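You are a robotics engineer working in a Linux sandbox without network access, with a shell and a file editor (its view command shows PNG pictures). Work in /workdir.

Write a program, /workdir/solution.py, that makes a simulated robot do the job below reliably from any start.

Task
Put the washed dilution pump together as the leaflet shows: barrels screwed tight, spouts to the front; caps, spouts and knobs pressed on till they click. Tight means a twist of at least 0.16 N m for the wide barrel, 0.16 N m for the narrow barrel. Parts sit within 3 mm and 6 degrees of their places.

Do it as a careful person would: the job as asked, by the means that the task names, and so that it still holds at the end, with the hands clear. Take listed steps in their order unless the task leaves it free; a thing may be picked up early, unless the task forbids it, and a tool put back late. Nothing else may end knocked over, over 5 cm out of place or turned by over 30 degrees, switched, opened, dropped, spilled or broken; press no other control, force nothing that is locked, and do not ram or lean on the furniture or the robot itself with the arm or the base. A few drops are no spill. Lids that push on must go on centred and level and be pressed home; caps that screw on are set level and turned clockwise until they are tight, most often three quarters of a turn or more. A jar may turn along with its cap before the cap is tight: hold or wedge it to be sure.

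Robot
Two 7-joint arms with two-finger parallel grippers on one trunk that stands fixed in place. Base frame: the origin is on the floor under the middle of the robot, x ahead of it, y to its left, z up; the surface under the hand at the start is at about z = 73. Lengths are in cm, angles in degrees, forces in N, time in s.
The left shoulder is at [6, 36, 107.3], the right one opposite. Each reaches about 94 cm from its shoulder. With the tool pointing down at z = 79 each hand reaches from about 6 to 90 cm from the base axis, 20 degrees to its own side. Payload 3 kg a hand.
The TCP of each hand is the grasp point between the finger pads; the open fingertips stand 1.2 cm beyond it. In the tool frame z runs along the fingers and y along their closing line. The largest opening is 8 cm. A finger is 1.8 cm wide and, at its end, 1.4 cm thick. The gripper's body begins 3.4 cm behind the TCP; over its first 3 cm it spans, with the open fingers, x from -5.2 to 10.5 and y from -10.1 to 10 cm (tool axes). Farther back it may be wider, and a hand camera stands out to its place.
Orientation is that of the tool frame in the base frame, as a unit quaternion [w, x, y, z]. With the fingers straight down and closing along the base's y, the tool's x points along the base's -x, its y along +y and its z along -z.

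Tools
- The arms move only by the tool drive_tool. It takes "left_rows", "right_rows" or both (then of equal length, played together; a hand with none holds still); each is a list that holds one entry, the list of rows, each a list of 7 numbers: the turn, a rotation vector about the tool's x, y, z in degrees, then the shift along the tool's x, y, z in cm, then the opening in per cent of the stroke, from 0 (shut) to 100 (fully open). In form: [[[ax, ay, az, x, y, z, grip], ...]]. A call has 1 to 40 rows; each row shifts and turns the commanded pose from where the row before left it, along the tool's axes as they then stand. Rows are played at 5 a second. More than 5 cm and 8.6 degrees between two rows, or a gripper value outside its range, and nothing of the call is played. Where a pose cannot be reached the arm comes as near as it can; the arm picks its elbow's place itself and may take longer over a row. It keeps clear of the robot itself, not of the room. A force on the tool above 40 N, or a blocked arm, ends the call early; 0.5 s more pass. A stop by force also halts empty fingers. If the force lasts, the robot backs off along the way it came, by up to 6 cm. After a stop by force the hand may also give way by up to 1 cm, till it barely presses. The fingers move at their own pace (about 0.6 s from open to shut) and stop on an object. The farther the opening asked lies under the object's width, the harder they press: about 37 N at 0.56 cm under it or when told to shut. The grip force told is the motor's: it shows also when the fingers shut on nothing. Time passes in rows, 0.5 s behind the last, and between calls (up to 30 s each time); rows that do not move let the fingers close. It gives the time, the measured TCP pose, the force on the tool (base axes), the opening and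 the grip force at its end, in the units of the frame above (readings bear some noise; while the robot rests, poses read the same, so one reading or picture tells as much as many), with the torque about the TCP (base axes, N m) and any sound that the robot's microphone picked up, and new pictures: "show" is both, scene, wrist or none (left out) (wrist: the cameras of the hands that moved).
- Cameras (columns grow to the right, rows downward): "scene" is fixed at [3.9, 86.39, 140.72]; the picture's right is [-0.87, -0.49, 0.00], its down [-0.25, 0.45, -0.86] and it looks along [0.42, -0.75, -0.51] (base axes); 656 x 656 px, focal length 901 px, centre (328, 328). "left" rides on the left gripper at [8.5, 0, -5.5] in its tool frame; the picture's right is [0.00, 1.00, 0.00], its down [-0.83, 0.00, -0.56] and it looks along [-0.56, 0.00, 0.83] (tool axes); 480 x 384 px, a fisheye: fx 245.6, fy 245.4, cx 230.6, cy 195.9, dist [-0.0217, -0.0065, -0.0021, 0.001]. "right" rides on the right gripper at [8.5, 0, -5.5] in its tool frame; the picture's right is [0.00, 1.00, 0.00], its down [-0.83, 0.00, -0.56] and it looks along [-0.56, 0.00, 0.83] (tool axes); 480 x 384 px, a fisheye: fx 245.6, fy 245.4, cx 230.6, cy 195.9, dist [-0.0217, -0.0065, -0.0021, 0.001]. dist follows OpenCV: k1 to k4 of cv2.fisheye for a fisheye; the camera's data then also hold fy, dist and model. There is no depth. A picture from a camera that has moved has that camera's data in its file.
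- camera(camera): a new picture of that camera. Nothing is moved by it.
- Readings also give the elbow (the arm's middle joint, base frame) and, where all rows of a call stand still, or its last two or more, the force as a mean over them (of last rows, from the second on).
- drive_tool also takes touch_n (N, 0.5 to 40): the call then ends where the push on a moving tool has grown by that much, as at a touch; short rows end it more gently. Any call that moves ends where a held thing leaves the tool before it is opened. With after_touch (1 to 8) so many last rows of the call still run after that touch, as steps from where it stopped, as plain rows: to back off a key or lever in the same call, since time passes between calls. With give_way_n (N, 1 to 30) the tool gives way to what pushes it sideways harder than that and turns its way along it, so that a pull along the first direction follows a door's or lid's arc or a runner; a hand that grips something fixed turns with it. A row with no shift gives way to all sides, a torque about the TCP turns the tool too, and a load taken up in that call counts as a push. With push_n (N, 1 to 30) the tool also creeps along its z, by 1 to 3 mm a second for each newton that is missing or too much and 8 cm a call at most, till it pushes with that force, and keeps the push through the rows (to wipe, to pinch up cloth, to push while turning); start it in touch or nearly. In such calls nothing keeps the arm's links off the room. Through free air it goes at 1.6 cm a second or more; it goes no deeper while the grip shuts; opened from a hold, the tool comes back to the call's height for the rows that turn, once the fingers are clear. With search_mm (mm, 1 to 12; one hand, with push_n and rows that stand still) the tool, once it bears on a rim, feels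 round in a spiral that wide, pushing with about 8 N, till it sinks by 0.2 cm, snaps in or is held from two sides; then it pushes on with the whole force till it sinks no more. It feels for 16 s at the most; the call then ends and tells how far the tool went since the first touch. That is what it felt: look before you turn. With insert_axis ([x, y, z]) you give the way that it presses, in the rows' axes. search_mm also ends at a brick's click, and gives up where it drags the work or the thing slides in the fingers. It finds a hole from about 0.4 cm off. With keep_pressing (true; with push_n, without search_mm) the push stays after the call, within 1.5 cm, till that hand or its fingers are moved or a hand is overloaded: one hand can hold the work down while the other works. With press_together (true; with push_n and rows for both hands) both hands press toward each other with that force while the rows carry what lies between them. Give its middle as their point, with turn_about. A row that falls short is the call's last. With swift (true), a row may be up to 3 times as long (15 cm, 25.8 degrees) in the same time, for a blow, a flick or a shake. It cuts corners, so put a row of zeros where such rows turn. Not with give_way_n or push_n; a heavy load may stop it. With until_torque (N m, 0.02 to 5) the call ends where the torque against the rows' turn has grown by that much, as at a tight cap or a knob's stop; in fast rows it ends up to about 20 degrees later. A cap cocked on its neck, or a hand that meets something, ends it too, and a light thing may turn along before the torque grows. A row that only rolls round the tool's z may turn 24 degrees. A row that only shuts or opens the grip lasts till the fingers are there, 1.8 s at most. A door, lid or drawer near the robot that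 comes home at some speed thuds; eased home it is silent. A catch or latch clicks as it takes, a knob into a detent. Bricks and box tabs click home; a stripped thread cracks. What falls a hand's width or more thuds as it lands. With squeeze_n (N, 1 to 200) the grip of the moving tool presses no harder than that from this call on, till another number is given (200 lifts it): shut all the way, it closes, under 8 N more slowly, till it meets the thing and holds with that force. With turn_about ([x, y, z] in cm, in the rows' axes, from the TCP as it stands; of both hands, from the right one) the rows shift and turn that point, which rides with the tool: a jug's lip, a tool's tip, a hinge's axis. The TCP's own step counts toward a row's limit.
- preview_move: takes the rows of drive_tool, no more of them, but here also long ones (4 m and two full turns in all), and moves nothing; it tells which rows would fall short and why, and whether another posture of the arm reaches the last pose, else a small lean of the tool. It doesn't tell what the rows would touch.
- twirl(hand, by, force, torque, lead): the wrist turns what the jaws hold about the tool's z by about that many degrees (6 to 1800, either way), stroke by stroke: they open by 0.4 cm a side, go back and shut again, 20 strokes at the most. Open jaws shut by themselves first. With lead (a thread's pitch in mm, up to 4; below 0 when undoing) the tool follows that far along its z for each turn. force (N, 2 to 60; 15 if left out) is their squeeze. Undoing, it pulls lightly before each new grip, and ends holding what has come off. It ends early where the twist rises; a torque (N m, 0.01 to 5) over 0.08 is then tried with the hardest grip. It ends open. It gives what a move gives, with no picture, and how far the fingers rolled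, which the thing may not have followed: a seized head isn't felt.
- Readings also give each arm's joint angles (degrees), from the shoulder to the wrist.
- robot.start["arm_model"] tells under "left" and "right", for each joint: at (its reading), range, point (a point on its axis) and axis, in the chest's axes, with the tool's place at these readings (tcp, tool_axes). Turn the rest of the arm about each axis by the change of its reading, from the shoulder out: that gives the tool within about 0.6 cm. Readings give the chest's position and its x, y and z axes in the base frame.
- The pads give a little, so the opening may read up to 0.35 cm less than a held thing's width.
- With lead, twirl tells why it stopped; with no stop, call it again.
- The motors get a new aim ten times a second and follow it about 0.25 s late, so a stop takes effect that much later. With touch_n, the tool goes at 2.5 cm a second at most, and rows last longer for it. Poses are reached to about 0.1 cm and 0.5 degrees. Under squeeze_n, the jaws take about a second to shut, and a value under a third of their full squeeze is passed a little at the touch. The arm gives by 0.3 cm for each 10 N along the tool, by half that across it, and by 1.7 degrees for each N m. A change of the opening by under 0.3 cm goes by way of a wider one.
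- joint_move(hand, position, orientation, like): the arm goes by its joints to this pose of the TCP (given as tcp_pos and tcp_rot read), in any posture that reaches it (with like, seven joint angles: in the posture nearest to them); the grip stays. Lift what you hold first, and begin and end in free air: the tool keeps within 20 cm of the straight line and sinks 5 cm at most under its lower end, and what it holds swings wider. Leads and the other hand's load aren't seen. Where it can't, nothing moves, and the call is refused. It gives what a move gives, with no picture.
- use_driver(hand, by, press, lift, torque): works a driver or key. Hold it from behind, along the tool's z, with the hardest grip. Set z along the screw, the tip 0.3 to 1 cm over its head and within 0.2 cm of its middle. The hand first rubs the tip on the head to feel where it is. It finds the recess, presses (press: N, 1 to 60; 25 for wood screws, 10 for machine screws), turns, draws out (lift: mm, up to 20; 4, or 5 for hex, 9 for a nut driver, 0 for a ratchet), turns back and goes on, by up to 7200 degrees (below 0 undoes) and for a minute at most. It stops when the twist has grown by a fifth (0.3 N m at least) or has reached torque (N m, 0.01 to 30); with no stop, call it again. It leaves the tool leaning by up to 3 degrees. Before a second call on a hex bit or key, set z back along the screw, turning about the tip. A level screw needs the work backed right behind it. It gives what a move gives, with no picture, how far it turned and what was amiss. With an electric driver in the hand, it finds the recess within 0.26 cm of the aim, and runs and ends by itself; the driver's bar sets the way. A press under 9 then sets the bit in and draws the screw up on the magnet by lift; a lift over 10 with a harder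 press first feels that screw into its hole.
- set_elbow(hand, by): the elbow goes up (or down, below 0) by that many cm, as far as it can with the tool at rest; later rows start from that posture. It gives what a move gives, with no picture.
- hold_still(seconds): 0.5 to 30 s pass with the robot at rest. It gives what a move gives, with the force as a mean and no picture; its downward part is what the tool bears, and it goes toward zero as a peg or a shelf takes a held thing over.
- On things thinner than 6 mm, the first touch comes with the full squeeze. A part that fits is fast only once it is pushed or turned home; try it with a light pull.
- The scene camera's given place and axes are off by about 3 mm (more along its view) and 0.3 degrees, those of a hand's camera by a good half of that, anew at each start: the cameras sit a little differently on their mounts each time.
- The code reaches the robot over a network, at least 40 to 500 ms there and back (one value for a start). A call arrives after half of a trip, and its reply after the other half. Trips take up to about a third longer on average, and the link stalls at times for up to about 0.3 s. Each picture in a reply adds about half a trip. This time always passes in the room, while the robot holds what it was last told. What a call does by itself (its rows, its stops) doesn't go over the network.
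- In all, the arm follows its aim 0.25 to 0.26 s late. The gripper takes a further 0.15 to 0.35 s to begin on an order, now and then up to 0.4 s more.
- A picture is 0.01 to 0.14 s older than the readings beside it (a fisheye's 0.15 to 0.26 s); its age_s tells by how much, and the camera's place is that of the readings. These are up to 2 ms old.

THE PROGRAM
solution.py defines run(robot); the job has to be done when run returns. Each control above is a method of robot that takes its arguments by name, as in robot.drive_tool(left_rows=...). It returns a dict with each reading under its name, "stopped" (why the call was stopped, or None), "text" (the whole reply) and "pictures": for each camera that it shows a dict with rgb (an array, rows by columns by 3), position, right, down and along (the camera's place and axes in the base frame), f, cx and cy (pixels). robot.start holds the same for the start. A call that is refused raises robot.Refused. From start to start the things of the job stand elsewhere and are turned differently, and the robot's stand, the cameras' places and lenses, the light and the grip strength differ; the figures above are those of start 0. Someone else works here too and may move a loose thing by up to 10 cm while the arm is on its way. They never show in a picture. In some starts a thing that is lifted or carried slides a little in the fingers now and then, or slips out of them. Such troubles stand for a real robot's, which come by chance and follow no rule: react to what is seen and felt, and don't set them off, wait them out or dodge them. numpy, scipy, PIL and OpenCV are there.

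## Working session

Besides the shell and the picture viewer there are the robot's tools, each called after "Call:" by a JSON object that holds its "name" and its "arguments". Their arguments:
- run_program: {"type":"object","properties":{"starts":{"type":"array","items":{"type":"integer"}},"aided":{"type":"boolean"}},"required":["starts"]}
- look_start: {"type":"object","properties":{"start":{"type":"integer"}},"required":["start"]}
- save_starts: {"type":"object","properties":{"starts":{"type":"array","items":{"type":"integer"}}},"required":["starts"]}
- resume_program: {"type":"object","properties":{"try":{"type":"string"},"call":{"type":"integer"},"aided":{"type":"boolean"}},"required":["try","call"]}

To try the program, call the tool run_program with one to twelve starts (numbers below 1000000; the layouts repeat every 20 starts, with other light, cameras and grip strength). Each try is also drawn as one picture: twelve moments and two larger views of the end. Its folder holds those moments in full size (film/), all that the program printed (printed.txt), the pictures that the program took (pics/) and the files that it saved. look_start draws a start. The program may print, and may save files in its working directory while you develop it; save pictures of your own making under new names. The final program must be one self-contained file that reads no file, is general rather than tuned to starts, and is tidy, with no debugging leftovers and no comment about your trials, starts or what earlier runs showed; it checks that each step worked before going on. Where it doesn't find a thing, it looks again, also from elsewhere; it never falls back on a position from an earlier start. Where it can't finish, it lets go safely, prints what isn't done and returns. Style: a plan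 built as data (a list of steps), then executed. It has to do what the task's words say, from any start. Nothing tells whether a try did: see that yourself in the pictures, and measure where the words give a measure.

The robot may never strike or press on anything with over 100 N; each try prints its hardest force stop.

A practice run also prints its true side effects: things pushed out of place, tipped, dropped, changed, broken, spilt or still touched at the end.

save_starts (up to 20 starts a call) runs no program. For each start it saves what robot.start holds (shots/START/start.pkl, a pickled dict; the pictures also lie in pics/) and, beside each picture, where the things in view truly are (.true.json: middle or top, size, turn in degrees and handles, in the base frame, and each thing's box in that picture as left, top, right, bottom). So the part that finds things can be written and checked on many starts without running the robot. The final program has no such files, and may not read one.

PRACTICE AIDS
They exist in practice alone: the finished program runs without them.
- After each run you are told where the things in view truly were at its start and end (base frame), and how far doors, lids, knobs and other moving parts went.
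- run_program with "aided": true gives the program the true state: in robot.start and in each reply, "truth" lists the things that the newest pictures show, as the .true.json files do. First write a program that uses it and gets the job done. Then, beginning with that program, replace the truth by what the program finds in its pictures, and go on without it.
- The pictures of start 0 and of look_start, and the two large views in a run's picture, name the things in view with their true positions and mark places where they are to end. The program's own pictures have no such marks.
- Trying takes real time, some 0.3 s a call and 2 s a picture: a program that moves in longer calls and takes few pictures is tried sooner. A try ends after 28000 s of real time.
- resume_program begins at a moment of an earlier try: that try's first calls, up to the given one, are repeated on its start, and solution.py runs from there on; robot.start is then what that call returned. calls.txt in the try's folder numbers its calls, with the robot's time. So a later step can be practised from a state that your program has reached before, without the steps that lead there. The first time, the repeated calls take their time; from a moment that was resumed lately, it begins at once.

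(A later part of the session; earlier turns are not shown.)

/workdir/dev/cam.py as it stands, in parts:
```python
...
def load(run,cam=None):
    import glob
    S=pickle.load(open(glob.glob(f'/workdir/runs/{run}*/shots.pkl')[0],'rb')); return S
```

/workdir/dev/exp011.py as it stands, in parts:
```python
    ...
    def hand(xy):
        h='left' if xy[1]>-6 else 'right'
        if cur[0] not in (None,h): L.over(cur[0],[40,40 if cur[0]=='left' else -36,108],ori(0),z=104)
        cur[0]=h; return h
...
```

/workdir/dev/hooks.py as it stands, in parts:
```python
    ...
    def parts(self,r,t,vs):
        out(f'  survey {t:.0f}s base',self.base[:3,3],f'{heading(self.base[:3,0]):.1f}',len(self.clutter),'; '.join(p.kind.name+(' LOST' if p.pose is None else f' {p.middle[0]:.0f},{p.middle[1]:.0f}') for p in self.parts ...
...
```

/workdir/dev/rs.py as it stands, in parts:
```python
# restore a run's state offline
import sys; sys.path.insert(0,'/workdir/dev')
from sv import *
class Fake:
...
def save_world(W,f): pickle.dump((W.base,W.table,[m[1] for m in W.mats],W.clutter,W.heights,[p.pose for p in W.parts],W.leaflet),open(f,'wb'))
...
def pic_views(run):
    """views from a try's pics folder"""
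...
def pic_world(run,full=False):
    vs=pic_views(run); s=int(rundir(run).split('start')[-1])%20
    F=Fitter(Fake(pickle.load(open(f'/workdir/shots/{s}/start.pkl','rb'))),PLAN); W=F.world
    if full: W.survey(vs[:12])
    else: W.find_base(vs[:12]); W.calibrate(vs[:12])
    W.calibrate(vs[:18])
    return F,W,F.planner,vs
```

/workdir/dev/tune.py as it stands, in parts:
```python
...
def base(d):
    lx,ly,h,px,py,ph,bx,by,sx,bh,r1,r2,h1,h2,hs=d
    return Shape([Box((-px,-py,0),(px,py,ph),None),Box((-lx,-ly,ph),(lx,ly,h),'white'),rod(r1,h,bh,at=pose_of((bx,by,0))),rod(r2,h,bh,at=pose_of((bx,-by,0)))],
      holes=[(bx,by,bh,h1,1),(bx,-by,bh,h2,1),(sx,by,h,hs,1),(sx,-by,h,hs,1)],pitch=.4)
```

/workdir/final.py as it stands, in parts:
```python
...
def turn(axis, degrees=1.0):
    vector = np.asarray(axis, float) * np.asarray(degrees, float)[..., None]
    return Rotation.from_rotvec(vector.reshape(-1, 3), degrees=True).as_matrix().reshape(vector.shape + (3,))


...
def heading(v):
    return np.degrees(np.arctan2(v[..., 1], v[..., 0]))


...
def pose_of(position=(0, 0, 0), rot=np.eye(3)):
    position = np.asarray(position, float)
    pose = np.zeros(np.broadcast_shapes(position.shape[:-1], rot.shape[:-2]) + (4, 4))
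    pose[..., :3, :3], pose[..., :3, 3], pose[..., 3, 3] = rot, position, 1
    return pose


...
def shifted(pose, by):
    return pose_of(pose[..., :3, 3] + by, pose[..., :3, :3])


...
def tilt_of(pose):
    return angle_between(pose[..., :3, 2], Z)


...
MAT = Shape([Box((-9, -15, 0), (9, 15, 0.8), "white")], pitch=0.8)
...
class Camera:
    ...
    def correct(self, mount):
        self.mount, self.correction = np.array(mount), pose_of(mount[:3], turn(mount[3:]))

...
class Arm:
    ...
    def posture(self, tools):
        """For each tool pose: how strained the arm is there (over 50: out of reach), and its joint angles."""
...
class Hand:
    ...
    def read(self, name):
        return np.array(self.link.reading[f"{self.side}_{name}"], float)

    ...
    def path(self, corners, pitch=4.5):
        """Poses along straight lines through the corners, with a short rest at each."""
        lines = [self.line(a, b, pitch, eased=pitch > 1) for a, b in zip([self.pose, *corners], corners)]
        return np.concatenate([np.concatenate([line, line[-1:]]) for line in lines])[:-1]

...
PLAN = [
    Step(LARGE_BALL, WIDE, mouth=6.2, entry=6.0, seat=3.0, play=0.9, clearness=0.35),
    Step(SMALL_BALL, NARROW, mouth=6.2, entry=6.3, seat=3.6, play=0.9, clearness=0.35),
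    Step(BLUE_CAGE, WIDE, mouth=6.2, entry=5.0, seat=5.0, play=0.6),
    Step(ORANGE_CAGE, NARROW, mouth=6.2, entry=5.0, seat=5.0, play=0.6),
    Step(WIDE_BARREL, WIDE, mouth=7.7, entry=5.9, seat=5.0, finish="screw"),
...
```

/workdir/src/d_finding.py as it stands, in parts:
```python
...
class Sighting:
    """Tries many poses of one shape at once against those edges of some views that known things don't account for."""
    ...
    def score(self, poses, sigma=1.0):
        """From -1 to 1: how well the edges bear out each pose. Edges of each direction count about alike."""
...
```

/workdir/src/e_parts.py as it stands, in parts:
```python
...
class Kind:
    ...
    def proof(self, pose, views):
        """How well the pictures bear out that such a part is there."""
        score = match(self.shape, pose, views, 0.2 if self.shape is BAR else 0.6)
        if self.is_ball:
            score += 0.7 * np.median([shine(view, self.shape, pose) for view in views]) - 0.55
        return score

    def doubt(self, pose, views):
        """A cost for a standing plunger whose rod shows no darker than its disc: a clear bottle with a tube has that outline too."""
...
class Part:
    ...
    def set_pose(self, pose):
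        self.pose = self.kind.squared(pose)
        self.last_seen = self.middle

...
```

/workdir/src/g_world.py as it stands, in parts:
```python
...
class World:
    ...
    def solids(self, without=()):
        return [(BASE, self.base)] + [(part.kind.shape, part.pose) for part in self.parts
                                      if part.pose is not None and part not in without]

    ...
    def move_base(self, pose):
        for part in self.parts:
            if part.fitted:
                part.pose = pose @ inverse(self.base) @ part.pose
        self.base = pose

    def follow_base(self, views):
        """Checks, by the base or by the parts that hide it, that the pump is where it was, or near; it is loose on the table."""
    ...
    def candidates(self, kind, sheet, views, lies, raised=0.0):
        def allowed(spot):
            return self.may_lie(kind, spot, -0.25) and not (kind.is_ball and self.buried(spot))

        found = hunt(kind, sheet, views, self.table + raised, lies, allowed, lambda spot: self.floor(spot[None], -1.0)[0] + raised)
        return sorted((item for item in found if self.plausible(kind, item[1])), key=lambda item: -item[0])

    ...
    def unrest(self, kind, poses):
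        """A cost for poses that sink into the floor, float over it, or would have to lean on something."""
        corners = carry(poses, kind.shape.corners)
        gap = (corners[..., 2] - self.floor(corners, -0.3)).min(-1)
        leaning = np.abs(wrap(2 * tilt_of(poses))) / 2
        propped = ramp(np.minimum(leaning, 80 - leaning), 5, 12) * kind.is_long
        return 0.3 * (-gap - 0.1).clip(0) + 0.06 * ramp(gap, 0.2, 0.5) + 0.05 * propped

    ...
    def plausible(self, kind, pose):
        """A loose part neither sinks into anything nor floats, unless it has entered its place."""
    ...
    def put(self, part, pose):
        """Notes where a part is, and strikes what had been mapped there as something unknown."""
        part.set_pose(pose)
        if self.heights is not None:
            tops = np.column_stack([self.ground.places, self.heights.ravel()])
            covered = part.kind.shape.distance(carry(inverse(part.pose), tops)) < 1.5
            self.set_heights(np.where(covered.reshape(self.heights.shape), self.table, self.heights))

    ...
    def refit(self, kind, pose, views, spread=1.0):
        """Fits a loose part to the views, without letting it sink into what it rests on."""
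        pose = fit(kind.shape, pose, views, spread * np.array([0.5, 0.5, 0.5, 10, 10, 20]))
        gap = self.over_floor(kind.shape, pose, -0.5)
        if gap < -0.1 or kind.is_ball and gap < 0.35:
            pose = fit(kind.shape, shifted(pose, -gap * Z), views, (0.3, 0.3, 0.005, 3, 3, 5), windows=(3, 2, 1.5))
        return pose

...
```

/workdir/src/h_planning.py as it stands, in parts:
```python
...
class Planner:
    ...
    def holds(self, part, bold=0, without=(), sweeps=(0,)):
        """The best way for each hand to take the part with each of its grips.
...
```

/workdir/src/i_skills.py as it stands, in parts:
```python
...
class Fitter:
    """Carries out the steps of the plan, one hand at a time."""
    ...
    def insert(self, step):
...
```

Call:
{"name": "run_program", "arguments": {"starts": [411,414,415,418,401,403,405,407]}}

```text
start 411: the program ran to its end; ended at 1019 s after 330 calls; force stops 0; side effects: none; picture: runs/035_start411/film.png
truly, at the start (base frame, cm): large valve ball middle [50.2, 9.8, 74.7], turned -13.0 degrees; blue valve cage middle [56.3, 34.4, 75.1], turned 140.0 degrees; wide plunger middle [73.3, 16.5, 77.7], turned -132.0 degrees; small valve ball middle [82.5, -2.0, 73.6], turned -145.0 degrees; orange valve cage middle [63.1, 3.3, 74.3], turned 170.0 degrees; narrow plunger middle [68.0, -18.8, 78.5], turned 180.0 degrees; handle bar middle [72.5, -24.8, 75.2], turned 180.0 degrees; wide barrel middle [62.5, 12.9, 78.0], turned -43.0 degrees; blue barrel cap middle [38.8, 30.5, 73.6], turned 10.0 degrees; spout middle [61.0, 25.0, 77.2], turned 178.0 degrees; red knob middle [38.0, 0.8, 73.9], turned 66.0 degrees; narrow barrel middle [76.5, -18.8, 78.0], turned 180.0 degrees;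 orange barrel cap middle [71.9, 0.7, 74.4], turned 106.0 degrees; spout middle [77.5, -10.2, 77.2], turned 180.0 degrees; red knob middle [81.4, 5.4, 73.9], turned 36.0 degrees; white spray button middle [51.2, -35.5, 83.9], slid to -0.0 (shut 0.0, open 0.5)
truly, at the end (base frame, cm): wide plunger middle [54.6, -2.6, 85.4], turned -132.0 degrees; orange valve cage middle [54.6, -11.5, 79.3], turned 69.0 degrees; narrow plunger middle [54.6, -11.6, 85.4], turned -32.0 degrees; handle bar middle [54.6, -7.1, 88.6], turned 90.0 degrees; wide barrel middle [54.6, -2.5, 82.3], turned 96.0 degrees; blue barrel cap middle [54.6, -2.5, 86.4], turned 81.0 degrees; spout middle [47.2, -11.5, 80.1], turned -89.0 degrees; red knob middle [54.6, -2.6, 90.0], turned 132.0 degrees; narrow barrel middle [54.6, -11.5, 82.3], turned 54.0 degrees; orange barrel cap middle [54.6, -11.5, 86.4], turned 175.0 degrees; spout middle [47.3, -2.5, 80.1], turned -90.0 degrees; red knob middle [54.6, -11.6, 90.0], turned -75.0 degrees; white spray button middle [51.2, -35.5, 83.9], slid to -0.0 (shut 0.0, open 0.5); white spray head middle [51.2, -35.5, 80.7], turned 70.0 degrees; pink spray button middle [58.2, -38.2, 83.7], slid to -0.0 (shut 0.0, open 0.5); pink spray head middle [58.2, -38.2, 80.5], turned -140.0 degrees
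truly, parts that move: white spray button slides from 0 (shut) to 5 (open) mm: -0 at the start, -0 to -0 on the way, -0 at the end; blue spray button slides from 0 (shut) to 5 (open) mm: -0 at the start, -0 to -0 on the way, -0 at the end; flip lid of the solution bottle turns from 0 (shut) to 150 (open) degrees: -0 at the start, -0 to -0 on the way, -0 at the end; green spray button slides from 0 (shut) to 5 (open) mm: -0 at the start, -0 to -0 on the way, -0 at the end; dip tube of the white head turns from -32 (shut) to 32 (open) degrees: -0.1 at the start, -0.1 to -0.1 on the way, -0.1 at the end; purple spray button slides from 0 (shut) to 5 (open) mm: -0 at the start, -0 to -0 on the way, -0 at the end; pink spray button slides from 0 (shut) to 5 (open) mm: -0 at the start, -0 to -0 on the way, -0 at the end
large ball: in place
small ball: in place
blue cage: in place
orange cage: in place
wide barrel: in place
narrow barrel: in place
wide plunger: in place
narrow plunger: in place
blue cap: in place
orange cap: in place
spout: in place
spout: in place
  the fingers did not get the handle bar
handle bar: in place
knob: in place
knob: in place
the pump is put together

start 414: the program ran to its end; ended at 1022 s after 347 calls; force stops 0; side effects: none; picture: runs/035_start414/film.png
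truly, at the start (base frame, cm): large valve ball middle [59.5, 7.1, 73.9], turned 18.0 degrees; blue valve cage middle [72.4, 17.9, 74.3], turned 0.0 degrees; wide plunger middle [54.9, 37.5, 78.5], turned -108.0 degrees; small valve ball middle [71.4, -18.6, 74.4], turned 163.0 degrees; orange valve cage middle [74.8, 12.8, 74.3], turned -73.0 degrees; narrow plunger middle [67.5, -19.5, 78.5], turned -180.0 degrees; handle bar middle [72.0, -25.5, 75.2], turned -180.0 degrees; wide barrel middle [58.5, 14.6, 78.0], turned 153.0 degrees; blue barrel cap middle [44.3, 33.5, 74.1], turned -143.0 degrees; spout middle [60.0, 26.3, 77.2], turned 180.0 degrees; red knob middle [41.8, 11.8, 73.9], turned 107.0 degrees; narrow barrel middle [76.0, -19.5, 78.0], turned -180.0 degrees; orange barrel cap middle [71.5, 7.3, 73.6], turned -162.0 degrees; spout middle [76.9, -10.9, 77.2], turned -180.0 degrees; red knob middle [58.9, -26.8, 73.9], turned 86.0 degrees; white spray button middle [51.2, -35.5, 83.9], slid to -0.0 (shut 0.0, open 0.5)
truly, at the end (base frame, cm): blue valve cage middle [54.5, -2.5, 79.3], turned -128.0 degrees; wide plunger middle [54.6, -2.5, 85.4], turned -179.0 degrees; orange valve cage middle [54.6, -11.5, 79.3], turned -146.0 degrees; narrow plunger middle [54.6, -11.5, 85.4], turned 24.0 degrees; handle bar middle [54.6, -7.0, 88.6], turned -90.0 degrees; wide barrel middle [54.6, -2.5, 82.3], turned -26.0 degrees; blue barrel cap middle [54.6, -2.5, 86.4], turned -156.0 degrees; spout middle [47.3, -11.5, 80.1], turned -90.0 degrees; red knob middle [54.6, -2.5, 90.0], turned 138.0 degrees; narrow barrel middle [54.6, -11.5, 82.3], turned 98.0 degrees; orange barrel cap middle [54.6, -11.5, 86.4], turned -125.0 degrees; spout middle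 [47.2, -2.5, 80.1], turned -90.0 degrees; red knob middle [54.6, -11.5, 90.0], turned -80.0 degrees; white spray button middle [51.2, -35.5, 83.9], slid to -0.0 (shut 0.0, open 0.5); white spray head middle [51.2, -35.5, 80.7], turned 70.0 degrees; pink spray button middle [58.2, -38.2, 83.7], slid to -0.0 (shut 0.0, open 0.5)
truly, parts that move: white spray button slides from 0 (shut) to 5 (open) mm: -0 at the start, -0 to -0 on the way, -0 at the end; blue spray button slides from 0 (shut) to 5 (open) mm: -0 at the start, -0 to -0 on the way, -0 at the end; flip lid of the solution bottle turns from 0 (shut) to 150 (open) degrees: -0 at the start, -0 to -0 on the way, -0 at the end; green spray button slides from 0 (shut) to 5 (open) mm: -0 at the start, -0 to -0 on the way, -0 at the end; purple spray button slides from 0 (shut) to 5 (open) mm: -0 at the start, -0 to -0 on the way, -0 at the end; dip tube of the pink head turns from -32 (shut) to 32 (open) degrees: -0.1 at the start, -0.1 to -0.1 on the way, -0.1 at the end; pink spray button slides from 0 (shut) to 5 (open) mm: -0 at the start, -0 to -0 on the way, -0 at the end
large ball: in place
small ball: in place
blue cage: in place
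orange cage: in place
wide barrel: in place
narrow barrel: in place
wide plunger: in place
narrow plunger: in place
blue cap: in place
  the fingers did not get the orange cap
orange cap: in place
spout: in place
spout: in place
handle bar: in place
knob: in place
knob: in place
the pump is put together

start 415: the program ran to its end; ended at 925 s after 310 calls; force stops 0; side effects: none; picture: runs/035_start415/film.png
truly, at the start (base frame, cm): large valve ball middle [41.3, 31.3, 73.9], turned 58.0 degrees; blue valve cage middle [49.4, 16.5, 74.4], turned 47.0 degrees; wide plunger middle [33.0, 22.3, 77.7], turned -65.0 degrees; small valve ball middle [74.2, 11.8, 73.6], turned 42.0 degrees; orange valve cage middle [78.3, -10.6, 75.1], turned 79.0 degrees; narrow plunger middle [72.6, -22.8, 78.5], turned -179.0 degrees; handle bar middle [77.2, -28.7, 75.2], turned -179.0 degrees; wide barrel middle [62.9, 7.9, 78.0], turned -25.0 degrees; blue barrel cap middle [40.7, 7.0, 73.6], turned 94.0 degrees; spout middle [65.0, 21.3, 77.2], turned 180.0 degrees; red knob middle [54.2, 30.2, 74.7], turned -4.0 degrees; narrow barrel middle [80.2, -20.7, 78.0], turned 115.0 degrees; orange barrel cap middle [79.8, 11.1, 73.6], turned -97.0 degrees; spout middle [81.9, -13.9, 77.2], turned -179.0 degrees; red knob middle [69.4, -16.3, 74.7], turned 112.0 degrees; pump base middle [58.0, -12.0, 76.1], turned -90.0 degrees
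truly, at the end (base frame, cm): wide plunger middle [59.6, -7.6, 85.4], turned 69.0 degrees; narrow plunger middle [59.6, -16.5, 85.4], turned 109.0 degrees; handle bar middle [59.6, -12.1, 88.6], turned -90.0 degrees; wide barrel middle [59.6, -7.5, 82.3], turned -98.0 degrees; blue barrel cap middle [59.6, -7.5, 86.4], turned 49.0 degrees; spout middle [52.2, -16.6, 80.1], turned -89.0 degrees; red knob middle [59.6, -16.6, 90.0], turned -127.0 degrees; narrow barrel middle [59.6, -16.5, 82.3], turned 56.0 degrees; orange barrel cap middle [59.6, -16.5, 86.4], turned 60.0 degrees; spout middle [52.2, -7.5, 80.1], turned -91.0 degrees; red knob middle [59.6, -7.5, 90.0], turned 31.0 degrees; white spray button middle [56.2, -40.5, 83.9], slid to -0.0 (shut 0.0, open 0.5); blue spray button middle [57.0, 40.0, 83.7], slid to -0.0 (shut 0.0, open 0.5); white spray head middle [56.2, -40.5, 80.7], turned 70.0 degrees; blue spray head middle [57.0, 40.0, 80.5], turned 0.0 degrees; pink spray button middle [63.2, -43.2, 83.7], slid to -0.0 (shut 0.0, open 0.5)
truly, parts that move: blue spray button slides from 0 (shut) to 5 (open) mm: -0 at the start, -0 to -0 on the way, -0 at the end; white spray button slides from 0 (shut) to 5 (open) mm: -0 at the start, -0 to -0 on the way, -0 at the end; green spray button slides from 0 (shut) to 5 (open) mm: -0 at the start, -0 to -0 on the way, -0 at the end; flip lid of the solution bottle turns from 0 (shut) to 150 (open) degrees: -0 at the start, -0 to -0 on the way, -0 at the end; purple spray button slides from 0 (shut) to 5 (open) mm: -0 at the start, -0 to -0 on the way, -0 at the end; pink spray button slides from 0 (shut) to 5 (open) mm: -0 at the start, -0 to -0 on the way, -0 at the end
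large ball: in place
small ball: in place
blue cage: in place
orange cage: in place
wide barrel: in place
narrow barrel: in place
wide plunger: in place
narrow plunger: in place
blue cap: in place
orange cap: in place
spout: in place
spout: in place
handle bar: in place
knob: in place
knob: in place
the pump is put together

start 418: the program ran to its end; ended at 1167 s after 373 calls; force stops 0; side effects: none; picture: runs/035_start418/film.png
truly, at the start (base frame, cm): large valve ball middle [67.5, -5.9, 73.9], turned -137.0 degrees; blue valve cage middle [85.1, -4.7, 75.1], turned 95.0 degrees; wide plunger middle [86.0, -35.7, 78.0], turned 23.0 degrees; small valve ball middle [58.4, -6.3, 73.6], turned -105.0 degrees; orange valve cage middle [62.5, -1.4, 74.3], turned -177.0 degrees; narrow plunger middle [67.0, 23.8, 78.5], turned 0.0 degrees; handle bar middle [62.5, 29.8, 75.2], turned 0.0 degrees; wide barrel middle [74.8, -10.8, 78.0], turned 43.0 degrees; blue barrel cap middle [74.2, -29.1, 74.4], turned 103.0 degrees; spout middle [75.0, -21.3, 77.2], turned 0.0 degrees; red knob middle [73.4, 1.6, 73.9], turned 36.0 degrees; narrow barrel middle [59.2, 25.0, 78.0], turned 102.0 degrees; orange barrel cap middle [55.7, 1.0, 73.6], turned 180.0 degrees; spout middle [57.5, 15.2, 77.2], turned 0.0 degrees; red knob middle [73.9, 5.0, 74.2], turned 136.0 degrees; pump leaflet middle [40.7, 14.3, 86.3], turned 86.0 degrees
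truly, at the end (base frame, cm): blue valve cage middle [77.1, 10.7, 79.4], turned 120.0 degrees; wide plunger middle [86.0, -35.7, 78.0], turned 23.0 degrees; orange valve cage middle [77.0, 19.7, 79.4], turned -141.0 degrees; narrow plunger middle [67.0, 23.8, 78.5], turned 0.0 degrees; handle bar middle [62.5, 29.8, 75.2], turned 0.0 degrees; wide barrel middle [77.0, 10.7, 83.2], turned -57.0 degrees; blue barrel cap middle [74.2, -29.1, 74.4], turned 103.0 degrees; spout middle [75.0, -21.3, 77.2], turned 0.0 degrees; red knob middle [60.3, -9.8, 73.9], turned 65.0 degrees; narrow barrel middle [59.2, 25.0, 78.0], turned 102.0 degrees; orange barrel cap middle [55.7, 1.0, 73.6], turned 180.0 degrees; spout middle [57.5, 15.2, 77.2], turned 0.0 degrees; red knob middle [56.7, -10.6, 74.0], turned 144.0 degrees; flip lid of the solution bottle middle [60.6, 43.8, 89.3], turned to -0.0 degrees (shut 0.0, open 150.0); pump leaflet middle [40.7, 14.3, 86.3], turned 86.0 degrees; teal cap middle [60.6, 43.9, 88.3], turned -20.0 degrees
truly, parts that move: flip lid of the solution bottle turns from 0 (shut) to 150 (open) degrees: -0 at the start, -0 to -0 on the way, -0 at the end; green spray button slides from 0 (shut) to 5 (open) mm: -0 at the start, -0 to -0 on the way, -0 at the end; white spray button slides from 0 (shut) to 5 (open) mm: -0 at the start, -0 to -0 on the way, -0 at the end; blue spray button slides from 0 (shut) to 5 (open) mm: -0 at the start, -0 to -0 on the way, -0 at the end; purple spray button slides from 0 (shut) to 5 (open) mm: -0 at the start, -0 to -0 on the way, -0 at the end
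  there is no room to take the knob
large ball: in place
small ball: in place
blue cage: in place
orange cage: in place
  the fingers did not get the wide barrel
  the wide barrel is not where it was
  the wide barrel is not where it was
  the wide barrel is not where it was
  the wide barrel is not where it was
  the wide barrel is not where it was
  the wide barrel is not where it was
  the wide barrel is not where it was
  the wide barrel is not where it was
  the wide barrel is not where it was
  the wide barrel is not where it was
  the wide barrel is not where it was
  the wide barrel is not where it was
  the wide barrel is not where it was
  the wide barrel is not where it was
not done: wide barrel, narrow barrel, wide plunger, narrow plunger, blue cap, orange cap, spout, spout, handle bar, knob, knob

start 401: the program ran to its end; ended at 1067 s after 354 calls; force stops 0; side effects: none; picture: runs/035_start401/film.png
truly, at the start (base frame, cm): large valve ball middle [31.8, 33.5, 73.9], turned -68.0 degrees; blue valve cage middle [56.8, 11.9, 75.1], turned 167.0 degrees; wide plunger middle [46.9, 21.5, 78.5], turned 138.0 degrees; small valve ball middle [81.4, -0.7, 74.4], turned 130.0 degrees; orange valve cage middle [73.8, -10.7, 75.1], turned -73.0 degrees; narrow plunger middle [68.5, -17.1, 78.5], turned -179.0 degrees; handle bar middle [73.1, -23.0, 75.2], turned -179.0 degrees; wide barrel middle [61.8, 18.2, 78.0], turned -98.0 degrees; blue barrel cap middle [71.8, 10.1, 73.6], turned 87.0 degrees; spout middle [60.0, 26.3, 77.2], turned 180.0 degrees; red knob middle [53.6, 42.6, 73.9], turned -156.0 degrees; narrow barrel middle [77.0, -16.9, 78.0], turned -179.0 degrees; orange barrel cap middle [75.1, -30.8,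 73.6], turned 61.0 degrees; spout middle [77.8, -8.3, 77.2], turned -179.0 degrees; red knob middle [80.8, 9.7, 73.9], turned 99.0 degrees; purple spray button middle [63.9, -37.3, 83.7], slid to -0.0 (shut 0.0, open 0.5)
truly, at the end (base frame, cm): blue valve cage middle [54.6, -2.5, 79.3], turned -26.0 degrees; wide plunger middle [54.6, -2.6, 85.4], turned -137.0 degrees; orange valve cage middle [54.5, -11.5, 79.3], turned -18.0 degrees; narrow plunger middle [54.6, -11.6, 85.4], turned -116.0 degrees; handle bar middle [54.6, -7.1, 88.6], turned -90.0 degrees; wide barrel middle [54.6, -2.5, 82.3], turned -115.0 degrees; blue barrel cap middle [54.6, -2.5, 86.4], turned -2.0 degrees; spout middle [47.2, -11.6, 80.1], turned -88.0 degrees; red knob middle [54.6, -11.6, 90.0], turned 61.0 degrees; narrow barrel middle [54.6, -11.5, 82.3], turned -127.0 degrees; orange barrel cap middle [54.6, -11.5, 86.4], turned 33.0 degrees; spout middle [47.2, -2.5, 80.1], turned -89.0 degrees; red knob middle [54.6, -2.6, 90.0], turned -3.0 degrees; white spray button middle [51.2, -35.5, 83.9], slid to -0.0 (shut 0.0, open 0.5); white spray head middle [51.2, -35.5, 80.7], turned 70.0 degrees; pink spray button middle [58.2, -38.2, 83.7], slid to -0.0 (shut 0.0, open 0.5)
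truly, parts that move: purple spray button slides from 0 (shut) to 5 (open) mm: -0 at the start, -0 to -0 on the way, -0 at the end; blue spray button slides from 0 (shut) to 5 (open) mm: -0 at the start, -0 to -0 on the way, -0 at the end; white spray button slides from 0 (shut) to 5 (open) mm: -0 at the start, -0 to -0 on the way, -0 at the end; flip lid of the solution bottle turns from 0 (shut) to 150 (open) degrees: -0 at the start, -0 to -0 on the way, -0 at the end; green spray button slides from 0 (shut) to 5 (open) mm: -0 at the start, -0 to -0 on the way, -0 at the end; pink spray button slides from 0 (shut) to 5 (open) mm: -0 at the start, -0 to -0 on the way, -0 at the end
large ball: in place
small ball: in place
blue cage: in place
orange cage: in place
wide barrel: in place
narrow barrel: in place
wide plunger: in place
  the narrow plunger slipped from the fingers
narrow plunger: in place
blue cap: in place
orange cap: in place
spout: in place
spout: in place
handle bar: in place
knob: in place
  the knob slipped from the fingers
knob: in place
the pump is put together

start 403: the program ran to its end; ended at 1206 s after 398 calls; force stops 0; side effects: none; picture: runs/035_start403/film.png
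truly, at the start (base frame, cm): large valve ball middle [39.7, 11.3, 73.9], turned 3.0 degrees; blue valve cage middle [56.4, 36.5, 75.1], turned 101.0 degrees; wide plunger middle [41.0, 20.7, 77.7], turned -150.0 degrees; small valve ball middle [72.0, -2.1, 73.6], turned 43.0 degrees; orange valve cage middle [81.5, 5.4, 74.3], turned 79.0 degrees; narrow plunger middle [78.0, -18.8, 78.5], turned 180.0 degrees; handle bar middle [82.5, -24.8, 75.2], turned 180.0 degrees; wide barrel middle [71.2, 12.8, 78.0], turned -49.0 degrees; blue barrel cap middle [61.4, 8.4, 74.4], turned 88.0 degrees; spout middle [68.8, 24.9, 77.2], turned 180.0 degrees; red knob middle [56.2, 11.7, 74.7], turned -4.0 degrees; narrow barrel middle [86.5, -18.8, 78.0], turned 180.0 degrees; orange barrel cap middle [80.2, -31.3, 73.6], turned 171.0 degrees; spout middle [87.5, -10.2, 77.2], turned 180.0 degrees; red knob middle [81.8, -4.8, 74.7], turned 104.0 degrees; white spray button middle [61.2, -35.5, 83.9], slid to -0.0 (shut 0.0, open 0.5)
truly, at the end (base frame, cm): blue valve cage middle [64.5, -2.5, 79.3], turned -44.0 degrees; wide plunger middle [64.6, -2.5, 85.4], turned -127.0 degrees; orange valve cage middle [64.6, -11.5, 79.3], turned 69.0 degrees; narrow plunger middle [64.6, -11.6, 85.4], turned -154.0 degrees; handle bar middle [64.6, -7.0, 88.6], turned 90.0 degrees; wide barrel middle [64.6, -2.5, 82.3], turned -100.0 degrees; blue barrel cap middle [64.6, -2.5, 86.4], turned -6.0 degrees; spout middle [57.3, -2.5, 80.1], turned -90.0 degrees; red knob middle [64.6, -2.5, 90.0], turned 15.0 degrees; narrow barrel middle [64.6, -11.5, 82.3], turned 151.0 degrees; orange barrel cap middle [64.6, -11.5, 86.4], turned 103.0 degrees; spout middle [57.3, -11.5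, 80.1], turned -90.0 degrees; red knob middle [64.6, -11.6, 90.0], turned 104.0 degrees; white spray button middle [61.2, -35.5, 83.9], slid to -0.0 (shut 0.0, open 0.5); white spray head middle [61.2, -35.5, 80.7], turned 70.0 degrees; pink spray button middle [68.2, -38.2, 83.7], slid to -0.0 (shut 0.0, open 0.5)
truly, parts that move: white spray button slides from 0 (shut) to 5 (open) mm: -0 at the start, -0 to -0 on the way, -0 at the end; blue spray button slides from 0 (shut) to 5 (open) mm: -0 at the start, -0 to -0 on the way, -0 at the end; green spray button slides from 0 (shut) to 5 (open) mm: -0 at the start, -0 to -0 on the way, -0 at the end; flip lid of the solution bottle turns from 0 (shut) to 150 (open) degrees: -0 at the start, -0 to -0 on the way, -0 at the end; purple spray button slides from 0 (shut) to 5 (open) mm: -0 at the start, -0 to -0 on the way, -0 at the end; pink spray button slides from 0 (shut) to 5 (open) mm: -0 at the start, -0 to -0 on the way, -0 at the end
large ball: in place
small ball: in place
blue cage: in place
orange cage: in place
  the wide barrel slipped from the fingers
wide barrel: in place
narrow barrel: in place
wide plunger: in place
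narrow plunger: in place
blue cap: in place
orange cap: in place
spout: in place
spout: in place
  the handle bar slipped from the fingers
handle bar: in place
knob: in place
knob: in place
the pump is put together

start 405: the program ran to its end; ended at 1250 s after 399 calls; force stops 0; side effects: none; picture: runs/035_start405/film.png
truly, at the start (base frame, cm): large valve ball middle [43.4, 11.6, 73.9], turned -93.0 degrees; blue valve cage middle [28.9, 31.1, 74.3], turned -89.0 degrees; wide plunger middle [70.7, 11.9, 77.7], turned -137.0 degrees; small valve ball middle [65.7, -13.6, 74.4], turned -114.0 degrees; orange valve cage middle [71.2, 1.3, 75.1], turned 57.0 degrees; narrow plunger middle [66.5, -18.8, 78.5], turned 177.0 degrees; handle bar middle [70.8, -25.0, 75.2], turned 177.0 degrees; wide barrel middle [59.6, 13.0, 78.0], turned 146.0 degrees; blue barrel cap middle [48.6, 28.4, 74.4], turned 171.0 degrees; spout middle [60.0, 26.3, 77.2], turned 180.0 degrees; red knob middle [51.8, 11.8, 74.7], turned -60.0 degrees; narrow barrel middle [75.0, -19.2, 78.0], turned 177.0 degrees; orange barrel cap middle [79.3, 6.3, 73.6], turned 123.0 degrees; spout middle [76.4, -10.7, 77.2], turned 177.0 degrees; red knob middle [72.4, -3.6, 74.7], turned 118.0 degrees; pink spray button middle [58.2, -38.2, 83.7], slid to -0.0 (shut 0.0, open 0.5)
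truly, at the end (base frame, cm): wide plunger middle [54.6, -2.5, 85.4], turned 18.0 degrees; narrow plunger middle [54.6, -11.6, 85.4], turned 117.0 degrees; handle bar middle [54.6, -7.1, 88.6], turned 90.0 degrees; wide barrel middle [54.6, -2.5, 82.3], turned 86.0 degrees; blue barrel cap middle [54.6, -2.5, 86.4], turned 164.0 degrees; spout middle [47.2, -2.5, 80.1], turned -89.0 degrees; red knob middle [54.6, -2.5, 90.0], turned -32.0 degrees; narrow barrel middle [54.6, -11.5, 82.3], turned 1.0 degrees; orange barrel cap middle [54.6, -11.5, 86.4], turned -20.0 degrees; spout middle [47.2, -11.5, 80.1], turned -89.0 degrees; red knob middle [54.6, -11.6, 90.0], turned -28.0 degrees; white spray button middle [51.2, -35.5, 83.9], slid to -0.0 (shut 0.0, open 0.5); white spray head middle [51.2, -35.5, 80.7], turned 70.0 degrees; pink spray button middle [58.2, -38.2, 83.7], slid to -0.0 (shut 0.0, open 0.5); pink spray head middle [58.2, -38.2, 80.5], turned -140.0 degrees; purple spray button middle [63.9, -37.3, 83.7], slid to -0.0 (shut 0.0, open 0.5)
truly, parts that move: pink spray button slides from 0 (shut) to 5 (open) mm: -0 at the start, -0 to -0 on the way, -0 at the end; blue spray button slides from 0 (shut) to 5 (open) mm: -0 at the start, -0 to -0 on the way, -0 at the end; white spray button slides from 0 (shut) to 5 (open) mm: -0 at the start, -0 to -0 on the way, -0 at the end; flip lid of the solution bottle turns from 0 (shut) to 150 (open) degrees: -0 at the start, -0 to -0 on the way, -0 at the end; green spray button slides from 0 (shut) to 5 (open) mm: -0 at the start, -0 to -0 on the way, -0 at the end; purple spray button slides from 0 (shut) to 5 (open) mm: -0 at the start, -0 to -0 on the way, -0 at the end
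large ball: in place
small ball: in place
blue cage: in place
orange cage: in place
wide barrel: in place
narrow barrel: in place
wide plunger: in place
narrow plunger: in place
blue cap: in place
orange cap: in place
  the spout would not go in
  the fingers did not get the spout
spout: in place
  the fingers did not get the spout
spout: in place
handle bar: in place
knob: in place
knob: in place
the pump is put together

start 407: the program ran to its end; ended at 1827 s after 482 calls; force stops 0; side effects: none; picture: runs/035_start407/film.png
truly, at the start (base frame, cm): large valve ball middle [46.7, 12.8, 73.9], turned -112.0 degrees; blue valve cage middle [31.5, 16.1, 74.3], turned -177.0 degrees; wide plunger middle [61.7, 27.4, 78.5], turned -178.0 degrees; small valve ball middle [68.9, -21.9, 74.4], turned -111.0 degrees; orange valve cage middle [73.2, -13.8, 75.1], turned -40.0 degrees; narrow plunger middle [73.0, -23.8, 78.5], turned 180.0 degrees; handle bar middle [77.5, -29.8, 75.2], turned 180.0 degrees; wide barrel middle [66.7, 4.3, 78.0], turned 160.0 degrees; blue barrel cap middle [44.5, 34.5, 73.6], turned 151.0 degrees; spout middle [65.0, 21.3, 77.2], turned 180.0 degrees; red knob middle [66.0, 15.7, 74.7], turned 157.0 degrees; narrow barrel middle [81.5, -23.8, 78.0], turned 180.0 degrees; orange barrel cap middle [75.0, 0.1, 73.6], turned -155.0 degrees; spout middle [82.5, -15.2, 77.2], turned 180.0 degrees; red knob middle [80.7, -7.2, 74.7], turned -91.0 degrees; blue spray button middle [57.0, 40.0, 83.7], slid to -0.0 (shut 0.0, open 0.5)
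truly, at the end (base frame, cm): blue valve cage middle [59.6, -7.5, 79.3], turned 90.0 degrees; wide plunger middle [59.5, -7.5, 85.4], turned -75.0 degrees; orange valve cage middle [59.5, -16.5, 79.3], turned 25.0 degrees; narrow plunger middle [59.5, -16.5, 85.4], turned -176.0 degrees; handle bar middle [59.5, -12.0, 88.6], turned 90.0 degrees; wide barrel middle [59.6, -7.5, 82.3], turned 81.0 degrees; blue barrel cap middle [59.6, -7.5, 86.4], turned -126.0 degrees; spout middle [52.2, -16.6, 80.1], turned -89.0 degrees; red knob middle [59.5, -16.5, 90.0], turned 157.0 degrees; narrow barrel middle [59.6, -16.5, 82.3], turned 129.0 degrees; orange barrel cap middle [59.6, -16.5, 86.4], turned -100.0 degrees; spout middle [52.2, -7.5, 80.1], turned -90.0 degrees; red knob middle [59.5, -7.5, 90.0], turned -91.0 degrees; white spray button middle [56.2, -40.5, 83.9], slid to -0.0 (shut 0.0, open 0.5); blue spray button middle [57.0, 40.0, 83.7], slid to -0.0 (shut 0.0, open 0.5); white spray head middle [56.2, -40.5, 80.7], turned 70.0 degrees
truly, parts that move: blue spray button slides from 0 (shut) to 5 (open) mm: -0 at the start, -0 to -0 on the way, -0 at the end; white spray button slides from 0 (shut) to 5 (open) mm: -0 at the start, -0 to -0 on the way, -0 at the end; green spray button slides from 0 (shut) to 5 (open) mm: -0 at the start, -0 to -0 on the way, -0 at the end; flip lid of the solution bottle turns from 0 (shut) to 150 (open) degrees: -0 at the start, -0 to -0 on the way, -0 at the end; purple spray button slides from 0 (shut) to 5 (open) mm: -0 at the start, -0 to -0 on the way, -0 at the end
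large ball: in place
  the small ball is not where it was
  the small ball is nowhere to be seen
small ball: in place
blue cage: in place
orange cage: in place
wide barrel: in place
narrow barrel: in place
wide plunger: in place
narrow plunger: in place
blue cap: in place
orange cap: in place
spout: in place
  the spout slipped from the fingers
  the spout is not where it was
  the spout is not where it was
  the spout is not where it was
  the spout is not where it was
  the spout is not where it was
  the spout is not where it was
  the spout is not where it was
spout: in place
handle bar: in place
knob: in place
knob: in place
the pump is put together
```

```bash
cd /workdir; ls runs/035_start418; head -3 runs/035_start418/calls.txt | cut -c1-200; sed -n 195,225p runs/035_start418/calls.txt | cut -c1-220; ls runs/035_start418/pics | grep png | awk 'NR>62 && NR<82' | tr '\n' ' '; sed -n 195,288p src/d_finding.py
```

```text
calls.txt
film
film.png
pics
printed.txt
solution.py
1 0.8 s drive_tool
2 3.2 s drive_tool
3 6.1 s drive_tool
195 492.7 s joint_move
196 494.3 s drive_tool
197 498.0 s drive_tool
198 499.7 s drive_tool
199 501.7 s drive_tool
200 505.3 s joint_move
201 506.3 s drive_tool
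202 507.1 s drive_tool
203 509.5 s drive_tool
204 511.9 s drive_tool
205 529.1 s drive_tool
206 530.9 s drive_tool
207 533.0 s drive_tool
208 534.0 s drive_tool
209 539.5 s joint_move
210 540.5 s drive_tool
211 544.0 s drive_tool
212 545.6 s drive_tool
213 547.7 s drive_tool
214 549.5 s drive_tool
215 550.8 s joint_move
216 551.6 s drive_tool
217 554.7 s joint_move
218 555.5 s drive_tool
219 560.5 s joint_move
220 561.3 s drive_tool
221 566.8 s joint_move
222 567.6 s drive_tool
223 579.3 s joint_move
224 580.0 s drive_tool
225 583.5 s joint_move
189_left.png 191_left.png 194_right.png 200_right.png 204_right.png 206_right.png 208_right.png 212_left.png 218_left.png 224_left.png 226_left.png 228_left.png 231_left.png 237_left.png 246_left.png 252_left.png 254_left.png 257_left.png 259_left.png             explained = silhouette(view, screens)
            for shape, pose in known:
                points, pixels, *_ = view.trace(shape, pose, 0.25)
                for pixel in np.rint(pixels[view.sees(points, pixels)]).astype(int).tolist():
                    cv2.circle(explained, pixel, 2, 1.0, -1)
            edges = np.float32(view.thin_edges(kind.shape.paint or "white") * (1 - 0.7 * explained)[..., None])
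            for sigma in {sigma for sigma, _, _ in self.ROUNDS}:
                pairs = 2.5 * sigma * blur(edges, sigma).reshape(*edges.shape[:2], 2, 2)
                self.fields[view, sigma] = (pairs / np.maximum(length(pairs), 1)[..., None]).reshape(edges.shape)

    def score(self, poses, sigma=1.0):
        """From -1 to 1: how well the edges bear out each pose. Edges of each direction count about alike."""
        shape = self.kind.shape
        directions, sizes, points, across, painted = shape.sketches
        total = count = np.zeros(len(poses))
        for view in self.views:
            local = inverse(view.pose) @ poses
            nearest = directions.query(unit(inverse(local)[:, :3, 3] - shape.middle))[1]
            rots, origins = np.float32(np.swapaxes(local[:, :3, :3], 1, 2)), np.float32(local[:, None, :3, 3])
            spots, out = points[nearest] @ rots + origins, across[nearest] @ rots
            far, pixels = length(spots), view.camera.project(spots)
            nx, ny = (out[..., k] - out[..., 2] * spots[..., k] / (far + spots[..., 2]) for k in (0, 1))
            cosine, sine = nx * nx - ny * ny, 2 * nx * ny
            a, b, c, d = np.moveaxis(sample(self.fields[view, sigma], pixels), -1, 0)
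            agree = np.where(painted[nearest] & (shape is not SPOUT), c * nx + d * ny, a * cosine + b * sine)
            weight = 1 / np.maximum(1 + 1.5 * sum(part * part.mean(1, keepdims=True) for part in (cosine, sine)), 0.45)
            weight *= (far < view.depth_at(pixels)) / weight.sum(1, keepdims=True)
            total = total + sizes[nearest] * np.sum(agree * weight, 1)
            count = count + np.maximum(sizes[nearest] * np.maximum(weight.sum(1), 0.7), 0.7)
        return total / count

    def climb(self, poses, cost):
        """Lets many rough poses climb onto the edges, dropping the poorer ones on the way. Gives the best first."""
        def worth(poses):
            return np.concatenate([self.score(some, sigma) - cost(some) for some in np.array_split(poses, len(poses) // 2000 + 1)])

        if not len(poses):
            return poses
        shape, random = self.kind.shape, np.random.default_rng(0)
        tags = shape.middle + shape.reach * np.array([0 * Z, Z] + [X] * (self.kind.spins != ROUND))
        for sigma, count, tries in self.ROUNDS:
            poses = poses[np.argsort(-worth(poses))[:8 * count]]
            unlike = np.unique(np.rint(carry(poses, tags).reshape(len(poses), -1) / 0.6), axis=0, return_index=True)[1]
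            poses = poses[np.sort(unlike)[:count]]
            size = 0.12 * sigma * random.random((len(poses), tries, 1)) * (np.arange(tries) > 0)[:, None]
            pivots = shape.skin[random.integers(len(shape.skin), size=size.shape[:2])]
            rots = turn(size * random.normal(size=pivots.shape) * 60 / max(shape.half.max(), 1))
            nudged = poses[:, None] @ pose_of(pivots + size * random.normal(size=pivots.shape), rots) @ pose_of(-pivots)
            scores = worth(nudged.reshape(-1, 4, 4)).reshape(len(poses), tries)
            poses = nudged[np.arange(len(poses)), scores.argmax(1)]
        return poses[np.argsort(-scores.max(1))]


def open_ground(view, mats):
    """The pixels that show plain stretches of table or mat, and those of blue cloth: nothing stands before them."""
    light = view.rgb.mean(2)
    beyond_hand = cv2.resize(view.depth, light.shape[::-1], interpolation=cv2.INTER_NEAREST) > 100
    detail = length(view.rgb - blur(view.rgb, 2.0)) / (blur(light, 3.0) + 15)
    labels, _ = ndimage.label(ndimage.binary_opening((blur(detail, 1.0) < 0.07) & beyond_hand, np.ones((3, 3))))
    size, light_of, mat_of, blue_of = (np.bincount(labels.ravel(), image.ravel()) for image in (
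        np.ones_like(light), light, silhouette(view, mats), view.paint("blue")))
    dark = light_of < 2.0 * np.percentile(light[beyond_hand], 15) * size
    cloth = blue_of > np.maximum(0.8 * size, 900)
    ground = (size > 250) & (dark | (mat_of > 0.9 * size)) & ~cloth
    return [ndimage.binary_dilation(which[labels] & (labels > 0), iterations=2) for which in (ground, cloth)]


def silhouette(view, solids):
    """The pixels that known things cover."""
    mask = np.zeros(view.pixels.shape[:2], np.uint8)
    for shape, pose in solids:
        for piece in shape.pieces:
            points = carry(pose @ piece.at, piece.skin(1.0))
            if view.sees(points).any():
                cv2.fillConvexPoly(mask, cv2.convexHull(np.rint(view.project(points)).astype(np.int32)), 1)
    return cv2.dilate(mask, np.ones((7, 7), np.uint8)).astype(np.float32)


def carve(sheet, views, solids, mats, table):
    """How high unknown things stand over each cell: up to there, the views find no open ground behind it."""
    votes = {}
    for view in views:
        known = silhouette(view, solids)
        ground, cloth = open_ground(view, mats)
        votes[view] = [np.float32((1 - known) * (1 - 4 * free) - 0.3 * known) for free in (ground, ground | cloth)]
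    heights = evidence = best = np.float32(0)
    for z in np.concatenate([np.arange(0.5, 6, 0.5), np.arange(6, 30)]):
        for view in views:
            laid, worth = sheet.lay(view, votes[view][int(z > 2)], table + z, slant=4)
            evidence = evidence + laid * worth
        evidence = evidence - 0.7
        heights, best = np.where(evidence > best, z, heights), np.maximum(evidence, best)
    return table + heights
```

```bash
cd /workdir; grep -n "^def draw\|^def mont" -A12 dev/sv.py | head -50; cat > t.py <<'E'
import sys; sys.path.insert(0,"/workdir/dev")
from rs import *
F,W,P,vs=pic_world('035_start418',True)
print([v.n for v in vs[18:80]])
by={v.n:v for v in vs}
W.move_base(pose_of((78.7,15.2,W.table),turn(Z,180)))
near=[v for v in vs if 100<v.n<135]; W.follow_base([by[n] for n in (200,204,206,208)]); print(W.base[:3,3],heading(W.base[:3,0]))
save_world(W,'v/w418.pkl'); pickle.dump({v.name:v.camera.mount for v in vs},open('v/m418.pkl','wb'))
ims=[cv2.imread(f'runs/035_start418/pics/{n}.png') for n in ('194_right','200_right','204_right','206_right','208_right','212_left')]
cv2.imwrite('v/a.png',np.vstack([np.hstack(ims[:3]),np.hstack(ims[3:])]))
for step,p in list(zip(PLAN,W.parts))[:4]: p.pose,p.fitted=W.base@step.home,True
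p=W.parts[4]; T=pose_of((77.05,10.7,78.9)); W.put(p,T); p.pose=None
print('plausible',W.plausible(p.kind,T),W.unrest(p.kind,T))
for ns in ((204,206),(204,206,208),(206,208,212)):
    v=[by[n] for n in ns]; s=Sighting(p.kind,v,W.solids()+W.mats,[]); Q=W.refit(p.kind,T,v)
    print(ns,s.score(T[None]),p.kind.proof(T,v),Q[:3,3],tilt_of(Q),s.score(Q[None]),p.kind.proof(Q,v),p.kind.doubt(Q,v),W.unrest(p.kind,Q),W.plausible(p.kind,Q))
for n in (194,200): print(by[n].tool[:3,3],180-tilt_of(by[n].tool))
E
dev/py t.py
```

```text
[34, 36, 48, 50, 53, 55, 57, 60, 63, 65, 69, 77, 83, 85, 88, 96, 111, 114, 116, 118, 120, 122, 133, 135, 137, 139, 141, 144, 146, 148, 150, 157, 161, 163, 166, 168, 170, 172, 179, 184, 186, 189, 191, 194, 200, 204, 206, 208, 212, 218, 224, 226, 228, 231, 237, 246, 252, 254, 257, 259, 261, 263]
[78.86 15.37 72.95] 179.73447843206145
plausible True 0.06
(204, 206) [0.01] 0.0389186106155455 [77.03 10.63 79.04] 0.9112875089633 [0.03] 0.08646318782352681 0.0 0.06 True
(204, 206, 208) [0.01] 0.008318804642980999 [77.   10.63 78.96] 1.0548245360864748 [0.03] 0.03437819602638977 0.0 0.06 True
(206, 208, 212) [0.] -0.03776091793276662 [77.23 10.45 78.88] 3.4280750749164457 [-0.] -0.02672356981133339 0.0 0.06 True
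[84.27 -4.67 80.71] 29.65395481176941
[77.77 11.05 85.22] 29.5310823890606
```

View /workdir/v/a.png

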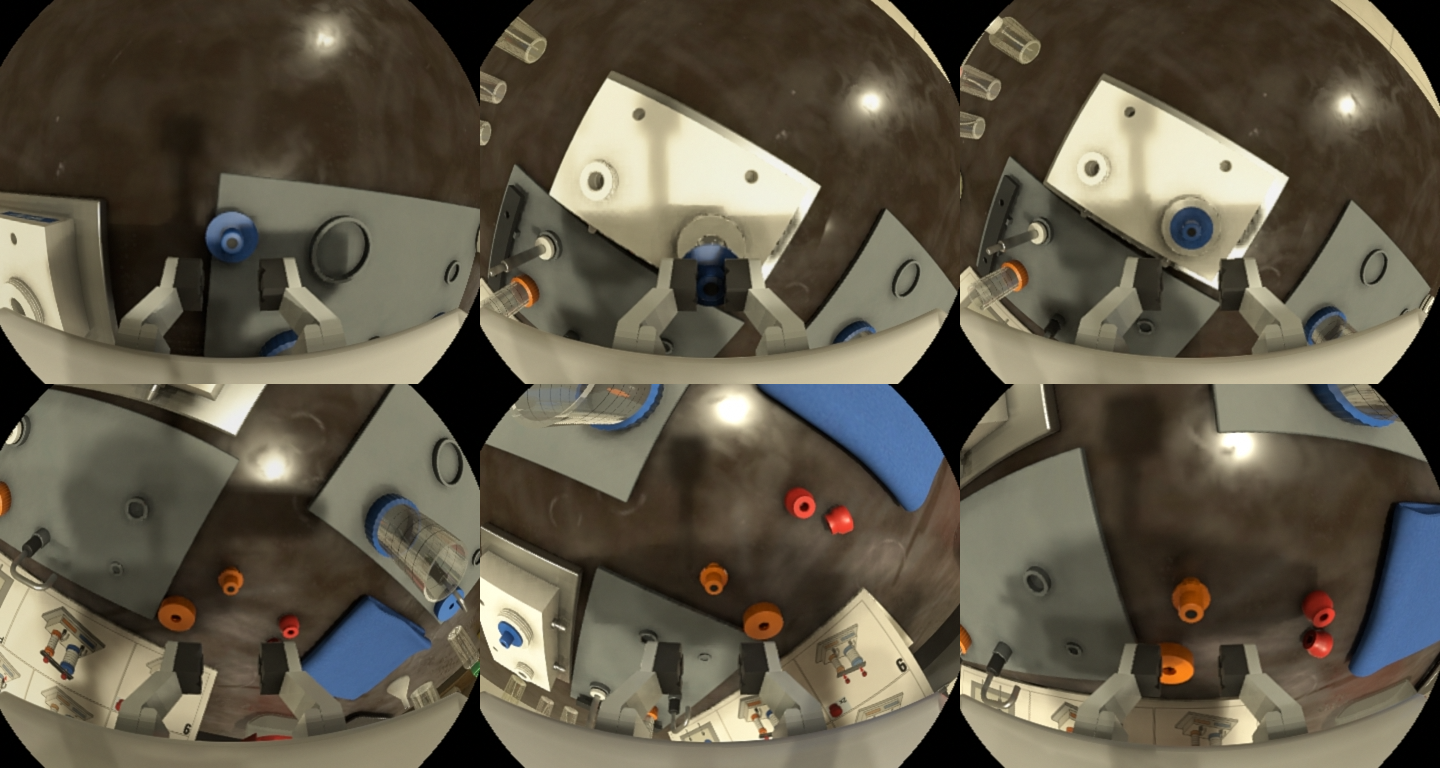

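```bash
cd /workdir; cat > t418.py <<'E'
import sys; sys.path.insert(0,"/workdir/dev")
from rs import *
vs=pic_views('035_start418'); by={v.n:v for v in vs}
F=Fitter(Fake(pickle.load(open('/workdir/shots/18/start.pkl','rb'))),PLAN); W=F.world; P=F.planner
W.base,W.table,m,W.clutter,W.heights,poses,W.leaflet=pickle.load(open('v/w418.pkl','rb')); W.mats=[(MAT,a) for a in m]
for p,q in zip(W.parts,poses):
    if q is not None: p.set_pose(q)
for name,m in pickle.load(open('v/m418.pkl','rb')).items(): next(v for v in vs if v.name==name).camera.correct(m)
for step,p in list(zip(PLAN,W.parts))[:4]: p.pose,p.fitted=W.base@step.home,True
E
cat > t.py <<'E'
exec(open('t418.py').read())
ims=[by[n].pixels[...,::-1] for n in (237,246,252,254,257,259)]
cv2.imwrite('v/a.png',np.vstack([np.hstack(ims[:3]),np.hstack(ims[3:])]))
p=W.parts[4]; T=pose_of((77.05,10.7,78.9)); W.put(p,T); p.pose=None
for ns in ((246,),(252,254),(252,254,257),(254,257,259)):
    v=[by[n] for n in ns]; s=Sighting(p.kind,v,W.solids()+W.mats,[]); Q=W.refit(p.kind,T,v)
    print(ns,s.score(T[None]),p.kind.proof(T,v),Q[:3,3],tilt_of(Q),s.score(Q[None]),p.kind.proof(Q,v),p.kind.doubt(Q,v),W.unrest(p.kind,Q),W.plausible(p.kind,Q))
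for n in (237,246): print(by[n].tool[:3,3],180-tilt_of(by[n].tool))
W.put(p,W.base@PLAN[4].entered)
print([(h.hand.side,np.round(h.tool[:3,3],2),round(h.cost,1),h.gape,round(heading(h.tool[:3,0]))) for h in P.holds(p) if tilt_of(h.inside)>179 and h.inside[2,3]>5])
print(heading(by[246].tool[:3,0]), F.hands[0].arm.posture(shifted(by[246].tool,-3*Z)[None]))
E
dev/py t.py
```

```text
(246,) [0.4] 0.544001635621517 [77.1  10.84 78.83] 0.15488912914239264 [0.51] 0.6292528338107313 0.0 0.06 True
(252, 254) [0.39] 0.5824252005504739 [77.14 10.77 78.9 ] 0.10273347446063189 [0.48] 0.6700321258840753 0.0 0.06 True
(252, 254, 257) [0.38] 0.5934636904059637 [77.14 10.77 78.89] 0.05022756360852504 [0.46] 0.6540762287538944 0.0 0.06 True
(254, 257, 259) [0.39] 0.5869852310913392 [77.11 10.76 78.87] 0.1356832605669809 [0.47] 0.6440282987497593 0.0 0.06 True
[77.96 11.1  91.16] 15.11771344058468
[77.92 11.01 91.29] 0.29348014511887754
[('left', array([77.14, 10.87, 86.35]), np.float64(0.0), 6.1, 2)]
-117.2664596992307 (array([0.]), array([[19.27, 51.36, -0.09, 67.95, -0.24, 60.78, 82.06]]))
```

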